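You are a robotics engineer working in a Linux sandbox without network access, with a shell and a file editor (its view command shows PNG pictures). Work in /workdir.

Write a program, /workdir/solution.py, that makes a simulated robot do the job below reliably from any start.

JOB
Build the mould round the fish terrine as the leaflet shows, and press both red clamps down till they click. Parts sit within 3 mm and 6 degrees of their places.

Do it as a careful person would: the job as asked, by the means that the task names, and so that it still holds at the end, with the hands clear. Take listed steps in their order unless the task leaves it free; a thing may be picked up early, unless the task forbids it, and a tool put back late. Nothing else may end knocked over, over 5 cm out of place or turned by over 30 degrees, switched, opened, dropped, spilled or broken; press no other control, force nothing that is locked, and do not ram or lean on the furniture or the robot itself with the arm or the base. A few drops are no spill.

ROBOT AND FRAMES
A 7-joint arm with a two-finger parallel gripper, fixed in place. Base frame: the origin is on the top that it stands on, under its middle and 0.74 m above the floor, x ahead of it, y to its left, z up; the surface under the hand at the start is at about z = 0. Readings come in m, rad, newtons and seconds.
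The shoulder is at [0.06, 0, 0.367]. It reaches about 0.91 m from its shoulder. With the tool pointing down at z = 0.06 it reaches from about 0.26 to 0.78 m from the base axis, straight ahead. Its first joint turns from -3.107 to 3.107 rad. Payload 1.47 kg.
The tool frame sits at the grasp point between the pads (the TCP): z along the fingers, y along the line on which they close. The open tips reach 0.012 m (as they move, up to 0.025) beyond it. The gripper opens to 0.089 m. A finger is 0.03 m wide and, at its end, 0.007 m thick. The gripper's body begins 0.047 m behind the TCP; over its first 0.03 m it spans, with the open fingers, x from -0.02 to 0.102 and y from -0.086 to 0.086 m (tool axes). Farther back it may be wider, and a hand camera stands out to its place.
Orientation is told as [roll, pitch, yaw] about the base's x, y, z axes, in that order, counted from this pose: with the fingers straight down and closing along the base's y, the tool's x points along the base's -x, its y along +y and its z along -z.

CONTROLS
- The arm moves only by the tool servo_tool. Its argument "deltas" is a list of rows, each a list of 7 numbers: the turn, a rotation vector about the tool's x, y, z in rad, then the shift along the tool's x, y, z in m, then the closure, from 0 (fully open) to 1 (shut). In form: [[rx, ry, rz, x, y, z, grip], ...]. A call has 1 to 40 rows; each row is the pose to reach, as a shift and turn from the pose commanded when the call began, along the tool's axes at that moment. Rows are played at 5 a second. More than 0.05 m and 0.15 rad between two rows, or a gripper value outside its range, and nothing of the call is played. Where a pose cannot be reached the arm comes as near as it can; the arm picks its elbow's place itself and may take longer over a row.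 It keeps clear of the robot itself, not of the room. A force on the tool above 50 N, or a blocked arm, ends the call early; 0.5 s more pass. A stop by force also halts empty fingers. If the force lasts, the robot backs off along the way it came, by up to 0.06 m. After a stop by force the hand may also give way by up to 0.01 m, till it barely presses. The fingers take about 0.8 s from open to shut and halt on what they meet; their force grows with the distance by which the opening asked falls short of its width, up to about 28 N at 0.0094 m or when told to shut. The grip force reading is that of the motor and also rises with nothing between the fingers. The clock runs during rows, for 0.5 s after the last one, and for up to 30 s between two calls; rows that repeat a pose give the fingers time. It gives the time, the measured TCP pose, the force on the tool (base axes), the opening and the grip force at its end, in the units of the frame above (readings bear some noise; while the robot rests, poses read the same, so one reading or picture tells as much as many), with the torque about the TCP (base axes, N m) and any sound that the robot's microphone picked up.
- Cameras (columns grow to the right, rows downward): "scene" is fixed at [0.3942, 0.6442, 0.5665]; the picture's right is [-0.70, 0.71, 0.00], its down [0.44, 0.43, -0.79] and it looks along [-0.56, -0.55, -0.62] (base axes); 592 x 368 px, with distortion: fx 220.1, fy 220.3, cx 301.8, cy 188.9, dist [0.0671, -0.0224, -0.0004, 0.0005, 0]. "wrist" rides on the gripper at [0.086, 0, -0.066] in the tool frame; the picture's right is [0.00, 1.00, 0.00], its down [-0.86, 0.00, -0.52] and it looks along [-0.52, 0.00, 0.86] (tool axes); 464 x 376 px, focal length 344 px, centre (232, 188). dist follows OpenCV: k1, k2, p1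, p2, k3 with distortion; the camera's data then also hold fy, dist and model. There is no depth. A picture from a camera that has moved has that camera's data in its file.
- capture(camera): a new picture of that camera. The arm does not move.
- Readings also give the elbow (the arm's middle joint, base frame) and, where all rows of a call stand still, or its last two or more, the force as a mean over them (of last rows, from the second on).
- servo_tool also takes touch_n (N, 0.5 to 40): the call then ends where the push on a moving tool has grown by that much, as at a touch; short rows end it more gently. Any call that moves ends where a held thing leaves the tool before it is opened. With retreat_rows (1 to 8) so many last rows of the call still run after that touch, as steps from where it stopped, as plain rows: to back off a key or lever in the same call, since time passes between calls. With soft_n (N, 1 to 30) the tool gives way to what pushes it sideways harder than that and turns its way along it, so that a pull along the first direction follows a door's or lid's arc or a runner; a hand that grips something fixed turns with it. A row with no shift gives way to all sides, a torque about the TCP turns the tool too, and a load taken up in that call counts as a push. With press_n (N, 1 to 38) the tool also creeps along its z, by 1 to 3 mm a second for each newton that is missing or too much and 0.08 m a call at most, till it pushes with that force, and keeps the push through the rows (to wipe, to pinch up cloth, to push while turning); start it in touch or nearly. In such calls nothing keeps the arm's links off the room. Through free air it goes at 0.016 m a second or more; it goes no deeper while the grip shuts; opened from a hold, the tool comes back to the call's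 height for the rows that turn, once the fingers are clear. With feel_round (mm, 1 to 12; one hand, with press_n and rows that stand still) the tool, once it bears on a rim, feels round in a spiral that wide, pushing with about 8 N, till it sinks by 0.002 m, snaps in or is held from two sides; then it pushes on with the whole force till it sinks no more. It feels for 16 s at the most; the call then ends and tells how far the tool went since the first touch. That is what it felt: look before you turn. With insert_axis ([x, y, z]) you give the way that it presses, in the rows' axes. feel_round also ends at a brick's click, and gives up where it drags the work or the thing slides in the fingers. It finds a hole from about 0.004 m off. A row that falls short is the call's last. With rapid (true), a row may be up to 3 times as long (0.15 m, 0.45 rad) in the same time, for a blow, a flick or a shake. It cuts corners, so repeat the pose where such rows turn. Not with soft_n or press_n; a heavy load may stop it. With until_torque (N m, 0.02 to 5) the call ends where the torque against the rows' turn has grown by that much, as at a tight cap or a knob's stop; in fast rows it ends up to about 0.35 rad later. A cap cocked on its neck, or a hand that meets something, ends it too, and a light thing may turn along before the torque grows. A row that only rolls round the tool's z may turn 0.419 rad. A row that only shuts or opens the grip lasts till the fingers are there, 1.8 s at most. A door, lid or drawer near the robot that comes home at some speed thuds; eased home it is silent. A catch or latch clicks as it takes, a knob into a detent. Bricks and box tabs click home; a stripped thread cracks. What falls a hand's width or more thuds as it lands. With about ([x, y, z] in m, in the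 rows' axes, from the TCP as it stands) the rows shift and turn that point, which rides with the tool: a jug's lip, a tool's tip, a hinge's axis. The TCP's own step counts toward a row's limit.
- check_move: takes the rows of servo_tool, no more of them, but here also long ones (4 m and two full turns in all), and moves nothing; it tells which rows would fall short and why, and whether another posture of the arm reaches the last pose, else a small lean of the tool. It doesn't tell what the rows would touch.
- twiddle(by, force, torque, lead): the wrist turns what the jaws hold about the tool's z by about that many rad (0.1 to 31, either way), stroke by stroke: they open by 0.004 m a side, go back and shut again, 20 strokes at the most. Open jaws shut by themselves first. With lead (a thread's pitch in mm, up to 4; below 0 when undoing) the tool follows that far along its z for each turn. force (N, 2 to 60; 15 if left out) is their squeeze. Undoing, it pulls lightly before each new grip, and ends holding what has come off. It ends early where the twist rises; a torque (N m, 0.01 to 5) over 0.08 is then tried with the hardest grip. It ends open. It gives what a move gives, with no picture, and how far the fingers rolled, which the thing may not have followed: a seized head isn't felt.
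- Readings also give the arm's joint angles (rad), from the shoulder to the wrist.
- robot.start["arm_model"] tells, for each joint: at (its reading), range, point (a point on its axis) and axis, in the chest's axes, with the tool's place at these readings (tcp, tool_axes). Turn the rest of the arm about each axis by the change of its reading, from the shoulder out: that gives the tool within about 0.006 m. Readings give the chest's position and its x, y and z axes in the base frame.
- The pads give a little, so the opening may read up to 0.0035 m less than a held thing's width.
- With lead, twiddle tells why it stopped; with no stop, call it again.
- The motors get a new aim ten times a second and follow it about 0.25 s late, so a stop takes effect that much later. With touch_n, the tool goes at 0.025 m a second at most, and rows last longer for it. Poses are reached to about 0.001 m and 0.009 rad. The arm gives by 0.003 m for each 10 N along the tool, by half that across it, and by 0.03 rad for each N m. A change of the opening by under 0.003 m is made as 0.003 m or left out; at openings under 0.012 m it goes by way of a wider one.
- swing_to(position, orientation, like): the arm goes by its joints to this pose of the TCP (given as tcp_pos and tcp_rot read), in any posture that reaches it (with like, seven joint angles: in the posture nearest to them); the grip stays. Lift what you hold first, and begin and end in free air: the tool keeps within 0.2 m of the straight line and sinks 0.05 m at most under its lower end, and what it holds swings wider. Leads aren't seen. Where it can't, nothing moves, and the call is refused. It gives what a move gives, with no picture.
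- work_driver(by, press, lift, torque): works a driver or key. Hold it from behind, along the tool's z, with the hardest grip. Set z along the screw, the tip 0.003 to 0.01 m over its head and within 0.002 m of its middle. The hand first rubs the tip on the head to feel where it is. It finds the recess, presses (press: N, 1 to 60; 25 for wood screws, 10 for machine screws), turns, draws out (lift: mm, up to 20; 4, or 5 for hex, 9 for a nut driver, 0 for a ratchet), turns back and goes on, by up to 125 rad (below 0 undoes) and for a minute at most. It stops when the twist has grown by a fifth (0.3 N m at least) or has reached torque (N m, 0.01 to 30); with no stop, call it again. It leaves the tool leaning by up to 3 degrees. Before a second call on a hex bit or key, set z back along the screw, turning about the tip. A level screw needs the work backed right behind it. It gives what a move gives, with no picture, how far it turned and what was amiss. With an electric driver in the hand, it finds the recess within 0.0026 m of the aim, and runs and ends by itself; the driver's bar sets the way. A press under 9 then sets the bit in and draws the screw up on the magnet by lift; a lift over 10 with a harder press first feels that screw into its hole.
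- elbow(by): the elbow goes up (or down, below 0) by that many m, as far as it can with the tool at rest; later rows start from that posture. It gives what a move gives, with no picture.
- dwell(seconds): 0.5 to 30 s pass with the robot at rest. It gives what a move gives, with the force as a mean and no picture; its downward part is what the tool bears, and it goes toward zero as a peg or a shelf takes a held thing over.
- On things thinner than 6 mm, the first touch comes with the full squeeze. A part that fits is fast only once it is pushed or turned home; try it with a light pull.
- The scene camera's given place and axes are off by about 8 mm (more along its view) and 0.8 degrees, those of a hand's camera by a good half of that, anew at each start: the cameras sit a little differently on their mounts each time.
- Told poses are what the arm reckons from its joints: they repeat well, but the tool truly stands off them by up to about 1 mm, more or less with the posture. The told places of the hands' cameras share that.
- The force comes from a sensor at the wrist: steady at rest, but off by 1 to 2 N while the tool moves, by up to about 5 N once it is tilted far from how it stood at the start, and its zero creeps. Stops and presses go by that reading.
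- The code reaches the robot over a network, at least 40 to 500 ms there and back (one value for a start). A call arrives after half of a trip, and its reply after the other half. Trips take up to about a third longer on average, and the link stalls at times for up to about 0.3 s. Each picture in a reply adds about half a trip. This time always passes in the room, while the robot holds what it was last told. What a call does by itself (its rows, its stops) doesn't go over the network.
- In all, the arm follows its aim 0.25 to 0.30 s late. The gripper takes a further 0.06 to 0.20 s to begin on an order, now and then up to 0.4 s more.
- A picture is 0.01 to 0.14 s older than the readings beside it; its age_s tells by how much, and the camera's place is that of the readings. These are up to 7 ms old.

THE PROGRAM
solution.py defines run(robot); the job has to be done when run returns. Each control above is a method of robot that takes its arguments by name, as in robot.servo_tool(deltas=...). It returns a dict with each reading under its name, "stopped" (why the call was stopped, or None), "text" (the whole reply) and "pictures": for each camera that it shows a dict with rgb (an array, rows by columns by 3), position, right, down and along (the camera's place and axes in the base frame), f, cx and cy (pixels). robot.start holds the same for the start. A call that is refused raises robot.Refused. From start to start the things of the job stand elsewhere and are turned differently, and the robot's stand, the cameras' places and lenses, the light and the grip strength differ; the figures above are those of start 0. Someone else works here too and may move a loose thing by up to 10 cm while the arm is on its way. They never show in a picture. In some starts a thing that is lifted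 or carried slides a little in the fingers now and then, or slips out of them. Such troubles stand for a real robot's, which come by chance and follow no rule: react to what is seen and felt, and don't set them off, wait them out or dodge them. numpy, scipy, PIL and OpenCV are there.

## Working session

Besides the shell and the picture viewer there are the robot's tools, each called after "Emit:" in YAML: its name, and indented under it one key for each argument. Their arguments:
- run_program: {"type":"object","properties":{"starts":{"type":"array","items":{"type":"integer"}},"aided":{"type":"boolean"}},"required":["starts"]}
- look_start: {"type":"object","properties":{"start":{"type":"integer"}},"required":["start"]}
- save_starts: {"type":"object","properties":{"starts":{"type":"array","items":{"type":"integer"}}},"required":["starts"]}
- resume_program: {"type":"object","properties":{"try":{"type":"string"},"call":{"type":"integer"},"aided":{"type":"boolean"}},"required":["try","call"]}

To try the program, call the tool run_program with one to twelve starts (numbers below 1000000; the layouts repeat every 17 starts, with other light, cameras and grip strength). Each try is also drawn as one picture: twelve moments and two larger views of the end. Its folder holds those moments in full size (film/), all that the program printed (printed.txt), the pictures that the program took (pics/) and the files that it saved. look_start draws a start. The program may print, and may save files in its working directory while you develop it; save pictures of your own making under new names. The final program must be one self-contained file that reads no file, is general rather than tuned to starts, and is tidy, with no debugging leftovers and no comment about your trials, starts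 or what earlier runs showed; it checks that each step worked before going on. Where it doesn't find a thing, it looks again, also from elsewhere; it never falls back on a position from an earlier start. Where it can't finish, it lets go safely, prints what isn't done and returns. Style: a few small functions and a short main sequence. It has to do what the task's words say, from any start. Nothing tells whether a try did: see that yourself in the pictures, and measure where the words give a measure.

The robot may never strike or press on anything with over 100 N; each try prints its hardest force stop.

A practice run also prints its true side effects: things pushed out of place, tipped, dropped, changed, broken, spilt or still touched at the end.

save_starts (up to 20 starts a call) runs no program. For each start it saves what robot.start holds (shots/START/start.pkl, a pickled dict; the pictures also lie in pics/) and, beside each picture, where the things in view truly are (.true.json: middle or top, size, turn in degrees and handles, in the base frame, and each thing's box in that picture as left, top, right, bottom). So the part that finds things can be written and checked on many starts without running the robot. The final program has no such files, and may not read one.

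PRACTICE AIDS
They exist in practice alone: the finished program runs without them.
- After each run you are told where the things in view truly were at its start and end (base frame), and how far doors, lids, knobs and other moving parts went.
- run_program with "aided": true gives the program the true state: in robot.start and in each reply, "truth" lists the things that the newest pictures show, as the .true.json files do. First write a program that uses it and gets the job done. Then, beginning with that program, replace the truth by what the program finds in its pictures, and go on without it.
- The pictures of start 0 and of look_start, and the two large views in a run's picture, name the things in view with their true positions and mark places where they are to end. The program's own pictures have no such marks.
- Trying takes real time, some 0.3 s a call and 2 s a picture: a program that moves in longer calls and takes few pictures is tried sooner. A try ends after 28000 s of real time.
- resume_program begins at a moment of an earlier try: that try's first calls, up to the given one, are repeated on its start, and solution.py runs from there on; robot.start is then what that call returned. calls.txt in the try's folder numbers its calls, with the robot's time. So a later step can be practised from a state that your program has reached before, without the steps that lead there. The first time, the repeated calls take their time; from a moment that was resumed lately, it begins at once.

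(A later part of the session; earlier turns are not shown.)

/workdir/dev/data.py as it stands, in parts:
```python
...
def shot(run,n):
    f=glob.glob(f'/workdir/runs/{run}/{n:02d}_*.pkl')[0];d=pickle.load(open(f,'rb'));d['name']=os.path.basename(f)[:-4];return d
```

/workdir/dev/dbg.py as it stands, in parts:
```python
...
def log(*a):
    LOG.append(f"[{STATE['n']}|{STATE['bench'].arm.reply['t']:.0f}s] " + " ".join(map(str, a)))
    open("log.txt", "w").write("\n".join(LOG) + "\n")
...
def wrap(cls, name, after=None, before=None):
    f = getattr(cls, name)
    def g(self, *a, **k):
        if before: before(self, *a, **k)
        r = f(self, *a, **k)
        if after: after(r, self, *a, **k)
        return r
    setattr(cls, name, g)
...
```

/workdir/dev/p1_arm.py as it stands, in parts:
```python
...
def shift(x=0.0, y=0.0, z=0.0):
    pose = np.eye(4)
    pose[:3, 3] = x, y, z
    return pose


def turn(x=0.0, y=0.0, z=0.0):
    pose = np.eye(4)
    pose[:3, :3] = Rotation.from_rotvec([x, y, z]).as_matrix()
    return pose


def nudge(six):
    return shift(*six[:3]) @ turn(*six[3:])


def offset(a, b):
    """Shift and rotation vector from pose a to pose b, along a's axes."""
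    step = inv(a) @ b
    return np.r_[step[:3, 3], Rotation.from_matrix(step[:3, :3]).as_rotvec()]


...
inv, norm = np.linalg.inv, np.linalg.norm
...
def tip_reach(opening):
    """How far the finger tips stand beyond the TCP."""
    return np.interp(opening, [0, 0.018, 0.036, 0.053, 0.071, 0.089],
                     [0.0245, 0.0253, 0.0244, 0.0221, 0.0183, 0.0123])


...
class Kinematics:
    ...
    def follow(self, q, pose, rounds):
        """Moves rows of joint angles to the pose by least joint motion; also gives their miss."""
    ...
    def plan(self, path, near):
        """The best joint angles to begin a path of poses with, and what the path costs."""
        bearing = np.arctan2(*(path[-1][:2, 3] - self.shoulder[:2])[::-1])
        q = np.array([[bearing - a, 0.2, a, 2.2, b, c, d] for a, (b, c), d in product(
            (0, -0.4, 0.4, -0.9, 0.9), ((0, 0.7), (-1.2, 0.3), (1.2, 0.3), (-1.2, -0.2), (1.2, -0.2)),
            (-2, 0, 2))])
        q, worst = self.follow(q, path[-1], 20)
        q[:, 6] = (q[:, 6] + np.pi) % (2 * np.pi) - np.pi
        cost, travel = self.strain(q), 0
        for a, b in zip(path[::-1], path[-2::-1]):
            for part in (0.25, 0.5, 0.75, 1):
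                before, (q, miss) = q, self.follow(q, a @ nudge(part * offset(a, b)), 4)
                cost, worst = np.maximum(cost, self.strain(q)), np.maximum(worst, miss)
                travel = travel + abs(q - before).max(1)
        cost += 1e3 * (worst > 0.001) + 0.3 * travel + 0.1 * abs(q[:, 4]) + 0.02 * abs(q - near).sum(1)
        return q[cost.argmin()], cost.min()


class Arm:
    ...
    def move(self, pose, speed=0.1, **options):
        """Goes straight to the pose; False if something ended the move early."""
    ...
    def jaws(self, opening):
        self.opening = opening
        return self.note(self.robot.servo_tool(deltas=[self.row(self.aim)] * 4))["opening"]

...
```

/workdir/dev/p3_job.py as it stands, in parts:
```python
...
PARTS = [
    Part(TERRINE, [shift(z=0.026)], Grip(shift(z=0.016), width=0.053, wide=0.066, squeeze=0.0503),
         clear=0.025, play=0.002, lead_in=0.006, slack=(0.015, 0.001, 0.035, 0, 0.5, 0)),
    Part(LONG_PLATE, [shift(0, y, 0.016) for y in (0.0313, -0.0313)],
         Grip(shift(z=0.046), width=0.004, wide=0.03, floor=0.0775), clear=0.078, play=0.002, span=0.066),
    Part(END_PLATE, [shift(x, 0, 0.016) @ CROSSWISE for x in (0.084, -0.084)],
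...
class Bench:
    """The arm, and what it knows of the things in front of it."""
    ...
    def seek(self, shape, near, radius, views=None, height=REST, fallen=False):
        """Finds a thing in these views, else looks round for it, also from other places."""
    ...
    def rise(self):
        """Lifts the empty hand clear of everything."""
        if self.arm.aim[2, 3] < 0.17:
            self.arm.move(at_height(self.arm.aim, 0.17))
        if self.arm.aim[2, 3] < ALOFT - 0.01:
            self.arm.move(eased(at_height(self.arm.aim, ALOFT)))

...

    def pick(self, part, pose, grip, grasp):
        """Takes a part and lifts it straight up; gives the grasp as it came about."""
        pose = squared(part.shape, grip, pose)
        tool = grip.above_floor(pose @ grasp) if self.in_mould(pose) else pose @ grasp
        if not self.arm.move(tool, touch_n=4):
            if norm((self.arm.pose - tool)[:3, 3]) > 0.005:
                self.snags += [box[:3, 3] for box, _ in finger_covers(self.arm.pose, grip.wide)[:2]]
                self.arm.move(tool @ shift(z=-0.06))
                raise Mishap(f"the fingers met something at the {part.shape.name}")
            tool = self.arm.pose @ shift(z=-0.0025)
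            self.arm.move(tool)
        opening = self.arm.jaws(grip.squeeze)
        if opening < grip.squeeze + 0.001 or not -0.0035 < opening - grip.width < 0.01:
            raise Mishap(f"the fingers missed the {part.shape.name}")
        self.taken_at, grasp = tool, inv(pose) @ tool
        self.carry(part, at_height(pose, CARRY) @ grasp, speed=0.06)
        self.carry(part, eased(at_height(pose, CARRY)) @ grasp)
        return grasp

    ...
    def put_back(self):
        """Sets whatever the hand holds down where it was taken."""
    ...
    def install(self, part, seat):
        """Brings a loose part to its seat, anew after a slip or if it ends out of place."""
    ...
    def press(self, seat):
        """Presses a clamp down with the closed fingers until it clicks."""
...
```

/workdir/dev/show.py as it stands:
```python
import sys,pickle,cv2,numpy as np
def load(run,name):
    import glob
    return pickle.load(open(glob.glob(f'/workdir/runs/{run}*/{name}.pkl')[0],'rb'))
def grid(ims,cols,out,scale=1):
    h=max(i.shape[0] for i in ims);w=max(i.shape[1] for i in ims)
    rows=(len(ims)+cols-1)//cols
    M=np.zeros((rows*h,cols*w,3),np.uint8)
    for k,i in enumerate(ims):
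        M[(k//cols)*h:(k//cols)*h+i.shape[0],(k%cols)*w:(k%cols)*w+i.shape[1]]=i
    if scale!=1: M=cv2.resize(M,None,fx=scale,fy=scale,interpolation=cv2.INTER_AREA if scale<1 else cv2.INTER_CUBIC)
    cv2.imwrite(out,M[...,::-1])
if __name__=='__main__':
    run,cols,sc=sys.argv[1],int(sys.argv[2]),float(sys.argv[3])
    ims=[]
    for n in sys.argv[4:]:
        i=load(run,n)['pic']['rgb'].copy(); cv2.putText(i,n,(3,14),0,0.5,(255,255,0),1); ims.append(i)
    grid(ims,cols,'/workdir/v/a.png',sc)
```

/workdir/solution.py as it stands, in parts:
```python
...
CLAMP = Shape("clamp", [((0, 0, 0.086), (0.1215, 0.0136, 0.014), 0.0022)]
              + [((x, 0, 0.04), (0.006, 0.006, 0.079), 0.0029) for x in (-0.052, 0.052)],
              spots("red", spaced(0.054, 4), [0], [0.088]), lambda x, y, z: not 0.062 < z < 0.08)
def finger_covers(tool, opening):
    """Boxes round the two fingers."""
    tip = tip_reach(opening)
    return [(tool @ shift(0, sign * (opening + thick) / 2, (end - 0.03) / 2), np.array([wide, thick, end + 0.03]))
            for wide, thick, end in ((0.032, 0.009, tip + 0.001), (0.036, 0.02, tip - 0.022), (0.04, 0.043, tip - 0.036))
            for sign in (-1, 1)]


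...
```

```bash
cd /workdir; cat dev/dbg.py dev/x_drop.py dev/sum.sh dev/pics.py; ls runs/025_start43 runs/025_start43/* | head -40
```

```text
# ---- dev hooks
import pickle, builtins, time
np.set_printoptions(precision=4, suppress=True, linewidth=170)
NAMES = {"mould base": "mould base", "terrine": "fish terrine", "long plate": "long side plate", "end plate": "end plate",
         "pressing board": "pressing board", "clamp": "bridge clamp", "tray": "terrine tray", "drainer": "plate drainer"}
LOG, STATE = [], dict(n=0, tag="survey", truth=[], bench=None, calls=0)
def log(*a):
    LOG.append(f"[{STATE['n']}|{STATE['bench'].arm.reply['t']:.0f}s] " + " ".join(map(str, a)))
    open("log.txt", "w").write("\n".join(LOG) + "\n")
def print(*a):
    log("PRINT", *a); builtins.print(*a)
def vs_truth(shape, pose):
    ts = [t for t in STATE["truth"] if t["name"] == NAMES[shape.name] and "size" in t]
    if pose is None or not ts: return None
    c = apply(pose, np.array([[0, 0, (ts[0]["size"][2]) / 2]]))[0]
    t = min(ts, key=lambda t: norm(t["centre"] - c))
    return f"""err {(1e3 * pose[:3, :3].T @ (c - t["centre"])).round(1)} {(np.degrees(heading(pose)) - t["yaw"] - 90 * (shape is CLAMP) + 90) % 180 - 90:.1f} tilt {np.degrees(np.arccos(min(1, pose[2, 2]))):.1f}/{t["tilt"]}"""
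def wrap(cls, name, after=None, before=None):
    f = getattr(cls, name)
    def g(self, *a, **k):
        if before: before(self, *a, **k)
        r = f(self, *a, **k)
        if after: after(r, self, *a, **k)
        return r
    setattr(cls, name, g)
def look(self):
    o = self.robot.capture(camera="wrist"); STATE["n"] += 1
    STATE["truth"] = o.get("truth") or []
    pickle.dump(dict(pic=o["pictures"]["wrist"], truth=STATE["truth"], tool=self.arm.pose, opening=self.arm.reply["opening"], mount=self.mount, base=self.base,
                     things=[(s.name, p) for s, p in self.things()]), open(f"{STATE['n']:02d}_{STATE['tag']}.pkl", "wb"))
    return View(o["pictures"]["wrist"], finger_covers(self.arm.pose, self.arm.reply["opening"])).set_up(self.mount, self.covers())
Bench.look = look
_fit = fit
def fit(views, shape, poses, give):
    r = _fit(views, shape, poses, give); log("    fit", shape.name, len(views), round(r[1], 2), r[0][:3, 3], round(heading(r[0]), 3), round(np.arccos(min(1, r[0][2, 2])), 3)); return r
tag = lambda t: (lambda self, part, *a, **k: STATE.update(tag=part.shape.name.split()[0].replace("pressing", "board") + "_" + t))
wrap(Bench, "__init__", lambda r, self, *a: STATE.update(bench=self))
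wrap(Bench, "survey", lambda r, self: log("mount", offset(np.eye(4), self.mount), "base", self.base[:2, 3], round(heading(self.base), 3)))
wrap(Bench, "approach", lambda r, self, part, *a: log("approach", part.shape.name, vs_truth(part.shape, r[0]), "flat" * r[1].flat, r[1].tips[:3, 3], "tool z", (r[0] @ r[2])[:3, 2].round(2), self.arm.joints.round(1)), tag("find"))
wrap(Bench, "pick", lambda r, self, part, *a: log("picked", self.arm.reply["opening"], self.arm.reply["contact_force"]))
wrap(Bench, "prop", lambda r, self, part, *a: log("PROPPED", part.shape.name))
wrap(Bench, "seek", lambda r, self, shape, *a, **k: log("seek", shape.name, vs_truth(shape, r)))
wrap(Arm, "jaws", lambda r, self, o: o == 0 and log("  shut", r, self.reply["contact_force"]))
wrap(Bench, "put", lambda r, self, part, *a: log("put"), tag("put"))
wrap(Bench, "in_hand", lambda r, self, v, part, grasp: log("  in hand", offset(self.arm.pose @ inv(grasp), r), vs_truth(part.shape, r)))
wrap(Bench, "track_base", lambda r, self, *a: log("  base", vs_truth(BASE, self.base)))
wrap(Bench, "seated", lambda r, self, part, seat, g: log("SEATED" if r[1] else "!! NOT SEATED", part.shape.name, offset(self.base @ seat, r[0]), vs_truth(part.shape, r[0])), tag("check"))
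wrap(Bench, "pull_tray", lambda r, self, t, *a: log("PULLED", r[:2, 3] - t[:2, 3]))
wrap(Arm, "move", lambda r, self, pose, **k: (not r or "touch_n" in k) and log("  move", r, k, (self.pose[:3, 3] - pose[:3, 3]), self.reply["opening"], str(self.reply["stopped"])[11:50], self.reply.get("heard")))
wrap(Arm, "swing", lambda r, self, pose, *a: r or log("  !! swing failed", pose[:3, 3]))
wrap(Arm, "push", lambda r, self, n: log("  push", n, round(self.pose[2, 3] - 0.0245, 4), self.heard))
_plan = Kinematics.plan
_ways = Bench.ways
def ways(self, *a):
    costs = []
    Kinematics.plan = lambda *b: (lambda r: (costs.append(r[1]), r)[1])(_plan(*b))
    t = time.process_time(); r = _ways(self, *a); Kinematics.plan = _plan
    log("  ways", np.sort(costs)[:3].round(1), round(time.process_time() - t, 1)); return r
Bench.ways = ways

# ---- practice: let go of parts on their way
import random
DROP = dict(kinds=KINDS, done={}, rng=None)
_put0 = Bench.put
def drop_put(self, part, seat, grasp):
    if DROP["rng"] is None: DROP["rng"] = random.Random(int(1e5 * abs(self.mount[0, 3])) + SEED)
    key = part.shape.name
    if key in DROP["done"] or DROP["rng"].random() > DROP["kinds"].get(part.shape.name, 0):
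        return _put0(self, part, seat, grasp)
    DROP["done"][key] = 1
    arm = self.arm
    six = offset(arm.aim, at_height(self.base @ seat, CARRY) @ grasp)
    count = int(np.clip(5 * max(norm(six[:3]) / 0.1, norm(six[3:]) / 0.4) + 1, 1, 38))
    k0 = max(1, int(count * DROP["rng"].uniform(0.0, FAR)))
    rows = []
    for k in range(1, min(count, k0 + 1) + 1):
        if k == k0: arm.opening = part.grip.width + 0.02
        rows.append(arm.row(arm.aim @ nudge(six * k / count)))
    arm.note(self.robot.servo_tool(deltas=rows)); arm.aim = arm.pose; self.taken_at = None
    log("!! DROPPED", part.shape.name, round(k0 / count, 2), arm.pose[:3, 3])
    raise Mishap("dropped")
Bench.put = drop_put
def run(robot):
    bench = Bench(robot)
    bench.survey()
    for part, seat in [(part, seat) for part in PARTS for seat in part.seats]:
        try:
            bench.arm.heard = ""
            bench.install(part, seat)
            if part.shape is CLAMP:
                bench.press(seat)
        except (Trouble, robot.Refused) as trouble:
            log("!! FAILED", part.shape.name, trouble)
            bench.put_back()
            break
    bench.rise()
# anomalies in the logs of a run
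for d in /workdir/runs/$1_*; do echo "== $(basename $d) $(tail -1 $d/log.txt | cut -d' ' -f1) touches $(grep -c "move .*touch_n" $d/log.txt) snaps $(grep -c "push.*snap" $d/log.txt)"; grep -E "PRINT|!!|PROPPED|PULLED|move False (\{\}|\{'speed)" $d/log.txt | cut -c1-${2:-150}; done
import sys; sys.path.insert(0,'/workdir/dev')
from data import *
cols,sc=int(sys.argv[1]),float(sys.argv[2]); ims=[]
for a in sys.argv[3:]:
    run,ns=a.split(':')
    for n in ns.split(','):
        d=shot(run,int(n)); i=d['pic']['rgb'].copy(); cv2.putText(i,run[4:]+' '+d['name'],(3,14),0,0.5,(255,255,0),1); ims.append(i)
grid(ims,cols,'/workdir/v/a.png',sc)
runs/025_start43/01_survey.pkl
runs/025_start43/02_survey.pkl
runs/025_start43/03_survey.pkl
runs/025_start43/04_survey.pkl
runs/025_start43/05_survey.pkl
runs/025_start43/06_survey.pkl
runs/025_start43/07_survey.pkl
runs/025_start43/08_survey.pkl
runs/025_start43/09_survey.pkl
runs/025_start43/10_survey.pkl
runs/025_start43/11_survey.pkl
runs/025_start43/12_survey.pkl
runs/025_start43/13_survey.pkl
runs/025_start43/14_survey.pkl
runs/025_start43/15_survey.pkl
runs/025_start43/16_survey.pkl
runs/025_start43/17_survey.pkl
runs/025_start43/18_survey.pkl
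runs/025_start43/19_survey.pkl
runs/025_start43/20_survey.pkl
runs/025_start43/21_survey.pkl
runs/025_start43/22_survey.pkl
runs/025_start43/23_survey.pkl
runs/025_start43/24_terrine_find.pkl
runs/025_start43/25_terrine_find.pkl
runs/025_start43/26_terrine_find.pkl
runs/025_start43/27_terrine_put.pkl
runs/025_start43/28_terrine_put.pkl
runs/025_start43/29_terrine_check.pkl
runs/025_start43/30_terrine_check.pkl
runs/025_start43/31_long_find.pkl
runs/025_start43/32_long_find.pkl
runs/025_start43/33_long_find.pkl
runs/025_start43/34_long_find.pkl
runs/025_start43/35_long_find.pkl
runs/025_start43/36_long_find.pkl
runs/025_start43/37_long_find.pkl
runs/025_start43/38_long_find.pkl
runs/025_start43/39_long_find.pkl
runs/025_start43/40_long_find.pkl
```

```bash
cd /workdir; sed -n '/DROPPED long/,$p' runs/025_start43/log.txt | grep -v "    fit" | cut -c1-200 | head -60
```

```text
[33|214s] !! DROPPED long plate 0.23 [0.3048 0.5223 0.2057]
[33|214s] PRINT dropped; trying again
[39|236s] seek long plate err [ 0.2 -0.3 -0.1] 0.6 tilt 62.4/62
[39|262s]   ways [1.5 1.6 1.7] 3.7
[42|288s] approach long plate err [ 0.3 -0.1 -0.3] 0.6 tilt 62.2/62  [-0.0291  0.      0.05  ] tool z [ 0.87  0.14 -0.47] [ 1.5  0.7 -0.   2.  -1.3  0.8  0.8]
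[42|291s]   move True {'touch_n': 4} [ 0.0002 -0.0003  0.    ] 0.0179  None
[42|293s]   shut 0.0069 [1.7, -0.1, 5.8]
[42|298s] picked 0.0039 [0.5, 0.0, -1.8]
[43|303s]   in hand [-0. -0.  0.  0.  0. -0.] err [0.8 0.6 0.3] 0.0 tilt 0.2/1
[43|303s]   base err [ 0.1 -0.7  0. ] -0.2 tilt 0.0/0
[44|307s]   in hand [ 0.  0.  0.  0. -0.  0.] err [0.1 0.6 1. ] -0.4 tilt 0.2/0
[44|307s]   base err [ 0.1 -0.5  0. ] -0.2 tilt 0.0/0
[44|312s]   move True {'touch_n': 3.0} [-0.0002 -0.0003 -0.0001] 0.0039  None
[44|316s] put
[46|325s]   base err [ 0.3 -0.4  0. ] -0.2 tilt 0.0/0
[46|325s] SEATED long plate [-0.0003  0.0005  0.      0.      0.      0.0012] err [-0.6 -0.1  0. ] -0.2 tilt 0.0/0
[46|331s]   ways [1.7 1.7 1.8] 2.6
[49|353s] approach long plate err [0.1 0.1 0. ] 0.4 tilt 0.0/0  [0.    0.    0.046] tool z [ 0.    0.15 -0.99] [ 1.1  1.   0.2  1.2 -0.1  0.8 -0.3]
[49|357s]   move True {'touch_n': 4} [-0.0003 -0.0006 -0.0002] 0.0297  None
[49|359s]   shut 0.0039 [0.9, 0.1, -0.3]
[49|361s]   move False {'speed': 0.06} [-0.0003 -0.0005 -0.062 ] 0.0 row 6: the held thing left the tool; th None
[49|361s] PRINT the long plate slipped out; trying again
[49|369s]   ways [1.7 1.7 1.7] 4.0
[52|391s] approach long plate err [-0.5  0.1  0. ] 0.1 tilt 0.0/0  [0.    0.    0.046] tool z [ 0.01  0.15 -0.99] [ 1.   1.   0.2  1.2 -0.2  0.8 -0.3]
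[52|395s]   move True {'touch_n': 4} [-0.0003 -0.0001 -0.0004] 0.0304  None
[52|397s]   shut 0.0039 [0.5, 0.0, -0.4]
[52|403s] picked 0.0039 [0.7, 0.5, -1.9]
[53|407s]   in hand [ 0.  0.  0. -0. -0.  0.] err [-0.2 -0.3 -0.1] 0.0 tilt 0.1/0
[53|407s]   base err [-0.2 -0.5  0. ] -0.2 tilt 0.0/0
[54|411s]   in hand [-0.  0.  0. -0. -0.  0.] err [-0.5  0.4 -0.5] 0.0 tilt 0.1/0
[54|411s]   base err [-0.2 -0.5  0. ] -0.2 tilt 0.0/0
[54|416s]   move True {'touch_n': 3.0} [-0.0002  0.0003  0.0001] 0.0039  None
[54|420s] put
[56|428s]   base err [-0.4 -0.3  0. ] -0.1 tilt 0.0/0
[56|428s] SEATED long plate [-0.0001  0.0006  0.      0.      0.     -0.0005] err [-0.2  0.2  0. ] -0.1 tilt 0.0/0
[56|434s]   ways [1.1 1.2 1.3] 2.2
[59|455s] approach end plate err [-0.3  0.1 -0.1] -0.1 tilt 4.2/4  [0.    0.    0.042] tool z [ 0.07 -0.01 -1.  ] [ 1.3  0.8  0.   1.4 -0.   0.9 -0.2]
[59|459s]   move True {'touch_n': 4} [0.0001 0.0002 0.0002] 0.0299  None
[59|461s]   shut 0.0039 [0.0, 0.2, -0.8]
[59|466s] picked 0.0039 [0.9, 0.3, -0.8]
[59|467s] !! DROPPED end plate 0.11 [0.2503 0.5403 0.2014]
[59|467s] PRINT dropped; trying again
[59|473s]   ways [1.  1.1 1.3] 2.8
[67|509s] seek end plate err [ 0.2  1.6 -0.1] -0.3 tilt 81.1/80
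[67|524s]   ways [1001.3 1001.6 1002.3] 2.9
[70|549s] approach end plate err [ 0.  -0.4  0.1] 0.1 tilt 80.8/80 flat [-0.0276 -0.006   0.033 ] tool z [-0.13  0.12 -0.98] [1.1 0.6 0.1 2.  0.2 0.5 0.7]
[70|552s]   move False {'touch_n': 4} [ 0.002  -0.0021  0.0167] 0.0759 row 3: the force on the tool changed by None
[70|554s] PRINT the fingers met something at the end plate; trying again
[70|562s]   ways [1001.2 1001.5 1002.3] 2.9
[73|584s] approach end plate err [ 0.1 -0.6  0.3] 0.1 tilt 81.0/80 flat [-0.0276 -0.006   0.033 ] tool z [-0.13  0.12 -0.98] [1.1 0.6 0.1 2.  0.2 0.5 0.7]
[73|588s]   move False {'touch_n': 4} [ 0.0013 -0.0007  0.0127] 0.0757 row 3: the force on the tool changed by None
[73|590s] PRINT the fingers met something at the end plate; trying again
[73|598s]   ways [1001.2 1001.4 1001.5] 2.4
[76|619s] approach end plate err [ 0.1 -0.5  0.1] 0.0 tilt 80.8/80 flat [-0.0138 -0.006   0.033 ] tool z [ 0.01  0.17 -0.99] [ 1.3  0.6 -0.   2.1  0.2  0.3  0.8]
[76|622s]   move False {'touch_n': 4} [-0.     -0.0021  0.0201] 0.0757 row 3: the force on the tool changed by None
[76|624s] PRINT the fingers met something at the end plate; trying again
[76|633s]   ways [1001.2 1001.4 1001.4] 2.2
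[79|653s] approach end plate err [ 0.  -0.6  0.2] 0.0 tilt 80.8/80 flat [-0.0138 -0.006   0.033 ] tool z [ 0.01  0.17 -0.99] [ 1.3  0.6 -0.   2.1  0.2  0.3  0.8]
[79|656s]   move False {'touch_n': 4} [-0.     -0.0025  0.0208] 0.0757 row 3: the force on the tool changed by None
[79|657s] PRINT the fingers met something at the end plate; trying again
```

```bash
cd /workdir; OMP_NUM_THREADS=1 python dev/pics.py 3 1 025_start43:68,69,70 025_start44:66,67,68; sed -n '/DROPPED end/,$p' runs/025_start44/log.txt | cut -c1-200 | head -24
```

```text
[57|408s] !! DROPPED end plate 0.09 [0.5643 0.2483 0.2016]
[57|408s] PRINT dropped; trying again
[57|413s]   ways [1.  1.1 1.2] 2.1
[59|425s]     fit end plate 2 0.05 [0.6029 0.2618 0.004 ] 0.91 0.0
[59|425s]     fit end plate 2 0.04 [0.6105 0.2624 0.0012] 0.846 0.127
[59|425s]     fit end plate 2 0.25 [0.5911 0.2912 0.0039] 1.082 0.094
[65|446s]     fit end plate 6 0.24 [0.5751 0.265  0.004 ] 0.887 0.0
[65|446s]     fit end plate 6 0.6 [0.5783 0.2623 0.0196] 0.874 1.837
[65|446s] seek end plate err [ 1.2  0.1 -0.2] 0.1 tilt 105.2/107
[65|465s]   ways [   3.4    4.  1001.1] 2.6
[67|479s]     fit end plate 2 0.16 [0.5749 0.2639 0.004 ] -2.271 0.0
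[67|479s]     fit end plate 2 0.74 [0.5779 0.262  0.0209] -2.271 1.858
[68|486s]     fit end plate 1 0.66 [0.5778 0.2621 0.0212] -2.272 1.858
[68|486s] approach end plate err [-0.8  0.5 -0.4] -0.2 tilt 106.4/107 flat [ 0.    -0.006  0.033] tool z [ 0.4   0.05 -0.92] [ 0.9  0.6 -0.4  2.2 -0.3 -0.1  0.1]
[68|490s]   move False {'touch_n': 4} [-0.004  -0.0002  0.0089] 0.0756 row 3: the force on the tool changed by None
[68|491s] PRINT the fingers met something at the end plate; trying again
[68|499s]   ways [1001.1 1001.5 1001.6] 2.1
[70|512s]     fit end plate 2 0.11 [0.5742 0.2637 0.004 ] -2.261 0.0
[70|512s]     fit end plate 2 0.74 [0.5774 0.2624 0.0207] -2.269 1.869
[71|519s]     fit end plate 1 0.8 [0.5772 0.2621 0.0208] -2.269 1.869
[71|519s] approach end plate err [-0.5  0.1  0.2] 0.0 tilt 107.1/107 flat [-0.0138 -0.006   0.033 ] tool z [ 0.23 -0.19 -0.96] [ 0.8  0.7 -0.1  1.8 -0.4  0.6  0.1]
[71|522s]   move False {'touch_n': 4} [-0.0008  0.0009  0.0056] 0.0759 row 4: the force on the tool changed by None
[71|524s] PRINT the fingers met something at the end plate; trying again
[71|532s]   ways [   1.8    2.2 1001.1] 2.7
```

View /workdir/v/a.png

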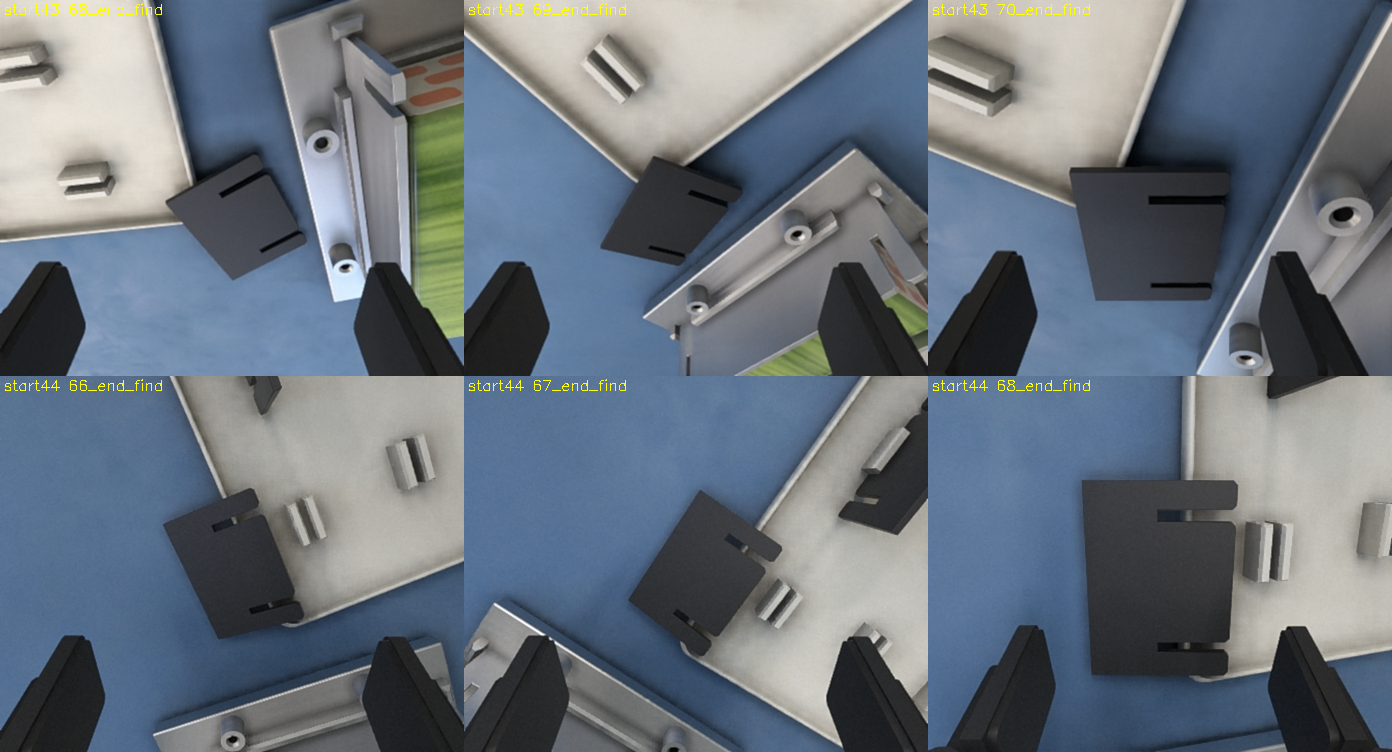

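```bash
cd /workdir; OMP_NUM_THREADS=1 python dev/pics.py 3 1 025_start35:113,114,116,118,120,121; sed -n '/DROPPED clamp/,$p' runs/025_start35/log.txt | cut -c1-200 | head -40; cat dev/data.py
```

```text
[111|1040s] !! DROPPED clamp 0.42 [ 0.2685 -0.292   0.2319]
[111|1040s] PRINT dropped; trying again
[117|1064s]     fit clamp 6 0.09 [ 0.3669 -0.3039  0.004 ] 0.166 0.0
[117|1064s]     fit clamp 6 0.0 [ 0.1528 -0.3645  0.0081] 0.01 0.056
[123|1093s]     fit clamp 6 0.03 [ 0.1566 -0.3511  0.004 ] 0.023 0.0
[123|1093s]     fit clamp 6 0.28 [ 0.1614 -0.358   0.0124] 0.027 0.059
[123|1093s] seek clamp err [9.8 5.3 7.6] 1.6 tilt 3.4/4
[123|1102s]   ways [1.1 1.2 1.3] 2.2
[125|1116s]     fit clamp 2 0.0 [ 0.1593 -0.359   0.004 ] 0.009 0.0
[125|1116s]     fit clamp 2 0.0 [ 0.1537 -0.3687  0.0087] 0.003 0.127
[125|1116s]     fit clamp 2 0.0 [ 0.154  -0.3694  0.0036] -0.004 0.135
[131|1140s]     fit clamp 6 0.1 [ 0.3576 -0.3122  0.004 ] 0.241 0.0
[131|1140s]     fit clamp 6 0.22 [ 0.1547 -0.3706  0.013 ] -0.01 0.141
[137|1170s]     fit clamp 6 0.04 [ 0.3596 -0.3026  0.004 ] 0.097 0.0
[137|1170s]     fit clamp 6 0.19 [ 0.1564 -0.3635  0.0129] -0.015 0.056
[143|1198s]     fit clamp 6 0.08 [ 0.3617 -0.3106  0.004 ] 0.267 0.0
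[143|1198s]     fit clamp 6 0.0 [ 0.1477 -0.3676  0.0027] -0.018 0.102
[143|1198s] !! FAILED clamp the clamp is not to be seen
import glob,pickle,os,sys,numpy as np,cv2
sys.path.insert(0,'/workdir/dev')
from p1_arm import *
NAMES = dict(base="mould base", terrine="fish terrine", long="long side plate", end="end plate", board="pressing board", clamp="bridge clamp", tray="terrine tray",drainer="plate drainer")
def shots(run,pat=''):
    out=[]
    for f in sorted(glob.glob(f'/workdir/runs/{run}/*{pat}*.pkl'),key=lambda f:int(os.path.basename(f).split('_')[0])):
        d=pickle.load(open(f,'rb'));d['name']=os.path.basename(f)[:-4];out.append(d)
    return out
def truths(d,kind):
    out=[]
    for t in d['truth']:
        if t['name']==NAMES[kind] and 'size' in t:
            p=shift(*t["centre"]) @ turn(z=np.radians(t["yaw"] + 90 * (kind == "clamp"))) @ shift(z=-t["size"][2] / 2)
            if all(norm(p[:3,3]-o[:3,3])>1e-3 for o in out): out.append(p)
    return out
def runs(pat): return sorted([os.path.basename(r) for r in glob.glob(f'/workdir/runs/{pat}')],key=lambda r:(r[:3],int(r.split('start')[1])))
exec(open('/workdir/dev/p2_eye.py').read())
np.set_printoptions(precision=4,suppress=True,linewidth=200)
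SH=dict(base=BASE,terrine=TERRINE,long=LONG_PLATE,end=END_PLATE,board=BOARD,clamp=CLAMP,tray=TRAY,drainer=DRAINER)
def view(d,mount=np.eye(4),covers=()): return View(d['pic'],finger_covers(d['tool'],d['opening'])).set_up(mount,covers)
def draw(v,items,scale=2,reach=2):
    im=v.rgb.copy(); im[v.depth<5]=im[v.depth<5]*0.85+[25,0,25]
    im=cv2.resize(im.clip(0,255).astype(np.uint8),None,fx=scale,fy=scale,interpolation=cv2.INTER_CUBIC)
    for shape,pose in items:
        e,found,n,c=v.match(shape,pose,reach);at=v.pixels(v.outline(e,pose)[0])
        for a,f,cc in zip(at,found,c):
            ok=norm(a-f)<1.2 and cc>8
            cv2.circle(im,tuple(np.int32(((a+.5)*scale-.5)*16)),16,(0,255,0) if ok else (255,0,255),-1,cv2.LINE_AA,4)
    return im
from show import grid

def err(T,P):
    o=offset(T,P)
    if abs(o[5])>1.6 or norm(o[3:])>1.6:o=offset(T,P@turn(z=np.pi))
    return o
BYNAME={s.name:s for s in SH.values()}
def dview(d,extra=(),things=True):
    return view(d,d['mount'],[b for n,p in d['things']*things for b in BYNAME[n].covers(p)]+list(extra))
def one(run,n): return shots(run,f'{n:02d}_')[0] if False else [d for d in shots(run) if int(d['name'].split('_')[0])==n][0]
def shot(run,n):
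    f=glob.glob(f'/workdir/runs/{run}/{n:02d}_*.pkl')[0];d=pickle.load(open(f,'rb'));d['name']=os.path.basename(f)[:-4];return d
```

View /workdir/v/a.png

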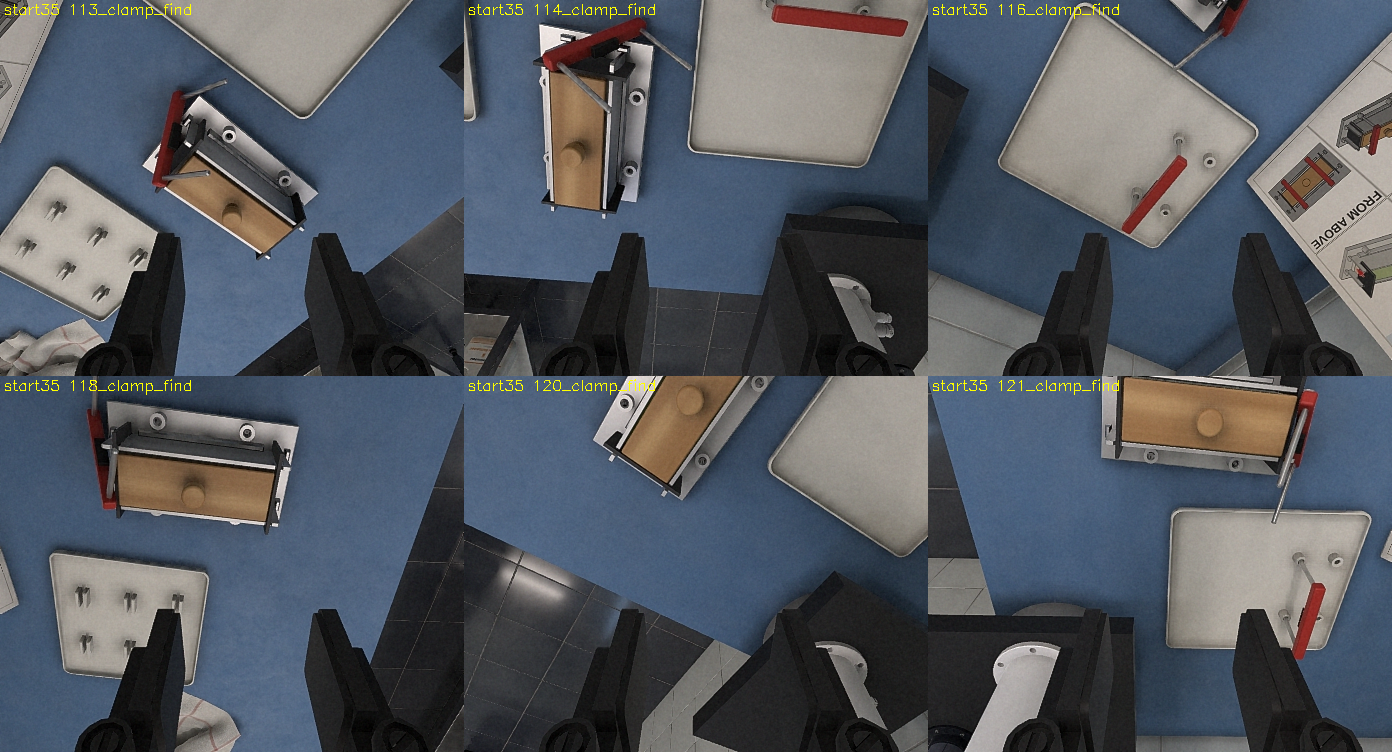

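```bash
cd /workdir; cat dev/build.sh dev/drop.sh; grep -n -E " (46[5-9]|47[0-3])\.[0-9]" runs/025_start43/calls.txt | cut -c1-150 | head; grep -n -E " (40[6-9]|41[0-3])\.[0-9]" runs/025_start44/calls.txt | cut -c1-150| head; head -5 runs/025_start43/calls.txt | cut -c1-200
```

```text
cd /workdir; cat dev/p1_arm.py dev/p2_eye.py dev/p3_job.py > solution.py
[ "$1" = final ] || cat dev/dbg.py >> solution.py
python -c "import solution"
cd /workdir; sh dev/build.sh
echo "KINDS, SEED, FAR = $1, ${2:-0}, ${3:-0.5}" >> solution.py
echo "import builtins; builtins.print = lambda *a, **k: None" >> solution.py
cat dev/x_drop.py >> solution.py; python -c "import solution"
206:206 465.5 s servo_tool
207:207 467.0 s servo_tool
208:208 468.8 s servo_tool
209:209 470.8 s servo_tool
210:210 472.6 s servo_tool
193:193 406.9 s servo_tool
194:194 407.9 s servo_tool
195:195 409.9 s servo_tool
196:196 411.7 s servo_tool
197:197 413.2 s servo_tool
1 6.0 s swing_to
2 6.2 s capture
3 8.6 s swing_to
4 8.9 s capture
5 11.2 s swing_to
```

```bash
cd /workdir; python - <<'E'
import re
p='dev/p3_job.py'; s=open(p).read()
s=s.replace('''                self.snags += [box[:3, 3] for box, _ in finger_covers(self.arm.pose, grip.wide)[:2]]
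                self.arm.move(tool @ shift(z=-0.06))
''','''                self.back_off(grip)
''')
s=s.replace('''    def pick(self, part, pose, grip, grasp):
''','''    def back_off(self, grip):
        """Notes where a finger met something, and drags a part that lies flat away from there."""
        arm = self.arm
        side = np.sign(np.cross(arm.reply["contact_force"], arm.reply["torque"]) @ arm.pose[:3, 1])
        self.snags.append((arm.pose @ shift(0, side * (grip.wide + 0.007) / 2, tip_reach(grip.wide)))[:3, 3])
        arm.move(arm.aim @ shift(z=-0.05))
        if grip.flat:
            arm.jaws(0)
            arm.move(arm.aim @ shift(z=0.07), touch_n=2)
            arm.move(arm.aim @ shift(y=-0.03 * side), speed=0.02, press_n=2)
            arm.move(arm.aim @ shift(z=-0.06))

    def pick(self, part, pose, grip, grasp):
''')
open(p,'w').write(s)
p='dev/p1_arm.py'; s=open(p).read()
s=s.replace("self.follow(q, a @ nudge(part * offset(a, b)), 4)","self.follow(q, a @ nudge(part * offset(a, b)), 5)")
open(p,'w').write(s)
p='dev/dbg.py'; s=open(p).read()
s+='''wrap(Bench, "back_off", lambda r, self, g: log("  backed off", self.snags[-1]), lambda self, g: log("  !! snag", self.arm.reply["contact_force"], self.arm.reply["torque"], self.arm.pose[:3, 1]))
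'''
s=s.replace('''(not r or "touch_n" in k)''','''(not r or "touch_n" in k or "press_n" in k)''')
open(p,'w').write(s)
E
cat > dev/resume.py <<'E'
# python dev/resume.py run:picture:step ...   -> appends a run() that begins mid-way with the state of that picture
import sys,pickle,base64; sys.path.insert(0,'/workdir/dev')
from data import *
S=[]
for a in sys.argv[1:]:
    run,n,step=a.split(':'); d=shot(run,int(n)); d0=shot(run,24)
    longs=[p for k,p in d0['things'] if k=='long plate']; ends=np.mean([p[:2,3] for k,p in d0['things'] if k=='end plate'],0)
    outer=max(longs,key=lambda p:norm(p[:2,3]-ends)); ledge=outer if (ends-outer[:2,3])@outer[:2,1]<0 else outer@turn(z=np.pi)
    S.append(dict(tcp=d['tool'][:3,3].tolist(),mount=d['mount'].tolist(),base=d['base'].tolist(),ledge=ledge.tolist(),things=[(k,p.tolist()) for k,p in d['things']],step=int(step)))
open('/workdir/solution.py','a').write('\nSTATES = '+repr(S)+'''
import builtins; builtins.print = lambda *a, **k: None
def run(robot):
    bench = Bench(robot)
    st = min(STATES, key=lambda s: norm(np.subtract(s["tcp"], robot.start["tcp_pos"])))
    bench.mount, bench.base, bench.ledge = (np.array(st[k]) for k in ("mount", "base", "ledge"))
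    bench.arm.opening, bench.pulled = robot.start["opening"], True
    steps = [(part, seat) for part in PARTS for seat in part.seats]
    by = {p.shape.name: p.shape for p in PARTS}
    things = [(by[k], np.array(p)) for k, p in st["things"]]
    bench.loose, bench.built = things[:len(things) - st["step"]], [(s, inv(bench.base) @ p) for s, p in things[len(things) - st["step"]:]]
    shape = steps[st["step"]][0].shape
    bench.loose.append((shape, bench.seek(shape, bench.arm.pose, 0.2, fallen=True)))
    for part, seat in steps[st["step"]:]:
        if part.shape is not shape: break
        try:
            bench.arm.heard = ""
            bench.install(part, seat)
            if part.shape is CLAMP:
                bench.press(seat)
        except (Trouble, robot.Refused) as trouble:
            log("!! FAILED", part.shape.name, trouble)
            bench.put_back()
            break
    bench.rise()
''')
E
sh dev/build.sh; OMP_NUM_THREADS=1 python dev/resume.py 025_start43:59:3 025_start44:57:3; python -c "import solution"
```

```text
(no output)
```

Emit:
resume_program:
  try: "025_start43"
  call: 207
  aided: true

```text
start 43: the program ran to its end; ended at 749 s after 129 calls; force stops 0; side effects: none; picture: runs/026_start43/film.png
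truly, at the start (base frame, m): mould base middle [0.217, 0.41, 0.016], turned -172.0 degrees; long side plate middle [0.321, 0.667, 0.037], turned -92.0 degrees; end plate middle [0.251, 0.728, 0.037], turned -92.0 degrees; long side plate middle [0.393, 0.665, 0.037], turned -92.0 degrees; end plate middle [0.246, 0.612, 0.037], turned -92.0 degrees; fish terrine middle [0.22, 0.172, 0.029], turned -90.0 degrees; pressing board middle [0.296, 0.172, 0.022], turned -90.0 degrees; bridge clamp middle [0.358, 0.172, 0.051], turned 0.0 degrees; bridge clamp middle [0.41, 0.172, 0.051], turned 0.0 degrees; terrine tray middle [0.308, 0.172, 0.009], turned -90.0 degrees
truly, at the end (base frame, m): mould base middle [0.217, 0.41, 0.016], turned -172.0 degrees; long side plate middle [0.222, 0.379, 0.049], turned -172.0 degrees; end plate middle [0.301, 0.421, 0.049], turned -82.0 degrees; long side plate middle [0.213, 0.441, 0.049], turned -172.0 degrees; end plate middle [0.134, 0.399, 0.049], turned 98.0 degrees; fish terrine middle [0.216, 0.41, 0.051], turned 8.0 degrees; pressing board middle [0.296, 0.172, 0.022], turned -90.0 degrees; bridge clamp middle [0.358, 0.172, 0.051], turned 0.0 degrees; bridge clamp middle [0.41, 0.172, 0.051], turned 0.0 degrees; terrine tray middle [0.308, 0.172, 0.009], turned -90.0 degrees; plate drainer middle [0.306, 0.669, 0.01], turned -93.0 degrees
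```

```bash
cd /workdir; grep -v "    fit" runs/026_start43/log.txt | cut -c1-190
```

```text
[6|487s] seek end plate err [ 0.2  1.1 -0. ] -0.2 tilt 80.7/80
[6|502s]   ways [1.5 5.7 6. ] 1.5
[9|524s] approach end plate err [-0.4 -0.1  0. ] -0.1 tilt 0.0/0  [0.    0.    0.042] tool z [ 0.01  0.3  -0.96] [ 1.3  1.   0.   1.3  0.1  0.6 -0.3]
[9|528s]   move True {'touch_n': 4} [-0.0004 -0.0001 -0.0002] 0.0299  None
[9|530s]   shut 0.0039 [0.7, 0.0, -0.4]
[9|535s] picked 0.0039 [0.5, 0.3, -1.2]
[10|538s]   in hand [ 0. -0.  0. -0.  0.  0.] err [-0.4  0.6 -0.1] -0.3 tilt 0.3/0
[10|538s]   base err [-0.1 -0.4  0. ] -0.0 tilt 0.0/0
[11|542s]   in hand [ 0.  0.  0.  0.  0. -0.] err [-0.5 -0.4  0.5] -0.2 tilt 0.1/0
[11|542s]   base err [ 0.4 -0.5  0. ] -0.0 tilt 0.0/0
[11|547s]   move True {'touch_n': 5} [0.0003 0.0001 0.0002] 0.0039  None
[11|551s] put
[13|560s]   base err [-0.2 -0.7  0. ] -0.1 tilt 0.0/0
[13|560s] SEATED end plate [-0.0002 -0.0006  0.      0.      0.      0.0003] err [-0.3  0.3  0. ] -0.1 tilt 0.0/0
[13|566s]   ways [1008.4 1008.5 1008.8] 2.6
[16|589s] approach end plate err [-0.1 -0.3  0.1] -0.0 tilt 80.7/80 flat [-0.0276 -0.006   0.033 ] tool z [ 0.01  0.17 -0.98] [1.2 0.6 0.1 2.1 0.1 0.3 0.9]
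[16|592s]   move False {'touch_n': 4} [-0.0005 -0.0038  0.0226] 0.0757 row 3: the force on the tool changed by None
[16|592s]   !! snag [0.6, 0.3, 0.5] [-0.05, 0.11, 0.03] [ 0.317 -0.935 -0.159]
[16|596s]   shut 0.0 [0.7, 0.1, -0.8]
[16|600s]   move False {'touch_n': 2} [ 0.0004 -0.0016  0.0104] 0.0 row 4: the force on the tool changed by None
[16|602s]   move True {'speed': 0.02, 'press_n': 2} [-0.0004  0.0004 -0.0006] 0.0  None
[16|604s]   backed off [0.232  0.4866 0.0242]
[16|604s] PRINT the fingers met something at the end plate; trying again
[16|612s]   ways [1008.3 1008.4 1008.8] 2.5
[18|634s]   ways [1003.7 1008.5 1008.6] 2.1
[21|655s] approach end plate err [ 0.9 -0.1 -0.3] -0.3 tilt 89.9/90 flat [ 0.    -0.006  0.033] tool z [ 0.46  0.14 -0.87] [ 1.7  0.7 -0.3  2.  -0.9  0.4  2. ]
[21|659s]   move True {'touch_n': 4} [ 0.0002 -0.0004  0.0003] 0.0759  None
[21|661s]   shut 0.066 [0.0, -0.1, 3.1]
[21|665s] picked 0.066 [0.6, -0.1, -1.2]
[21|674s]   move False {'touch_n': 3} [-0.0011 -0.0006  0.012 ] 0.066 row 2: the force on the tool changed by None
[21|678s] PROPPED end plate
[21|685s]   ways [ 2.7 13.4 14.7] 1.8
[24|708s] approach end plate err [ 0.5 -1.6 -0.5] -0.3 tilt 80.8/79  [0.   0.   0.05] tool z [ 0.95  0.26 -0.15] [ 1.6  1.1 -0.5  1.5 -1.   0.4  0.7]
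[24|712s]   move True {'touch_n': 4} [0.0005 0.0007 0.0029] 0.0184  None
[24|714s]   shut 0.0113 [1.8, 0.0, 6.8]
[24|720s] picked 0.0039 [0.5, 0.1, -1.4]
[25|723s]   in hand [-0.  0.  0.  0.  0. -0.] err [2.  0.2 5.8] 0.1 tilt 0.2/0
[25|723s]   base err [-0.2 -0.5  0. ] -0.1 tilt 0.0/0
[26|727s]   in hand [ 0.  0.  0.  0.  0. -0.] err [1.6 0.4 5. ] 0.1 tilt 0.2/0
[26|727s]   base err [-0.1 -0.5  0. ] -0.1 tilt 0.0/0
[26|732s]   move True {'touch_n': 5} [ 0.     -0.0003 -0.0001] 0.0039  None
[26|736s] put
[28|744s]   base err [-0.2 -0.3  0. ] -0.1 tilt 0.0/0
[28|744s] SEATED end plate [-0.0007  0.0002  0.      0.      0.      0.0034] err [ 0.2 -0.3  0. ] 0.1 tilt 0.0/0
```

Emit:
resume_program:
  try: "025_start44"
  call: 194
  aided: true

```text
start 44: the program ran to its end; ended at 953 s after 277 calls; force stops 0; side effects: none; picture: runs/027_start44/film.png
truly, at the start (base frame, m): mould base middle [0.447, 0.158, 0.016], turned -43.0 degrees; long side plate middle [0.696, 0.254, 0.037], turned -130.0 degrees; end plate middle [0.678, 0.345, 0.037], turned -130.0 degrees; long side plate middle [0.751, 0.207, 0.037], turned -130.0 degrees; end plate middle [0.603, 0.256, 0.037], turned -130.0 degrees; fish terrine middle [0.259, -0.057, 0.029], turned -133.0 degrees; pressing board middle [0.314, -0.109, 0.022], turned -133.0 degrees; bridge clamp middle [0.359, -0.151, 0.051], turned -43.0 degrees; bridge clamp middle [0.397, -0.187, 0.051], turned -43.0 degrees; terrine mould leaflet middle [0.687, -0.109, 0.133], turned -135.0 degrees; terrine tray middle [0.323, -0.117, 0.009], turned -133.0 degrees
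truly, at the end (base frame, m): mould base middle [0.447, 0.158, 0.016], turned -43.0 degrees; long side plate middle [0.478, 0.177, 0.059], turned -44.0 degrees; end plate middle [0.394, 0.217, 0.069], turned -141.0 degrees; long side plate middle [0.427, 0.136, 0.049], turned -44.0 degrees; end plate middle [0.675, 0.261, 0.016], turned 31.0 degrees; fish terrine middle [0.455, 0.151, 0.051], turned -44.0 degrees; pressing board middle [0.314, -0.109, 0.022], turned -133.0 degrees; bridge clamp middle [0.359, -0.151, 0.051], turned -43.0 degrees; bridge clamp middle [0.397, -0.187, 0.051], turned -43.0 degrees; plate drainer middle [0.696, 0.258, 0.01], turned -130.0 degrees; terrine mould leaflet middle [0.687, -0.109, 0.133], turned -135.0 degrees
```

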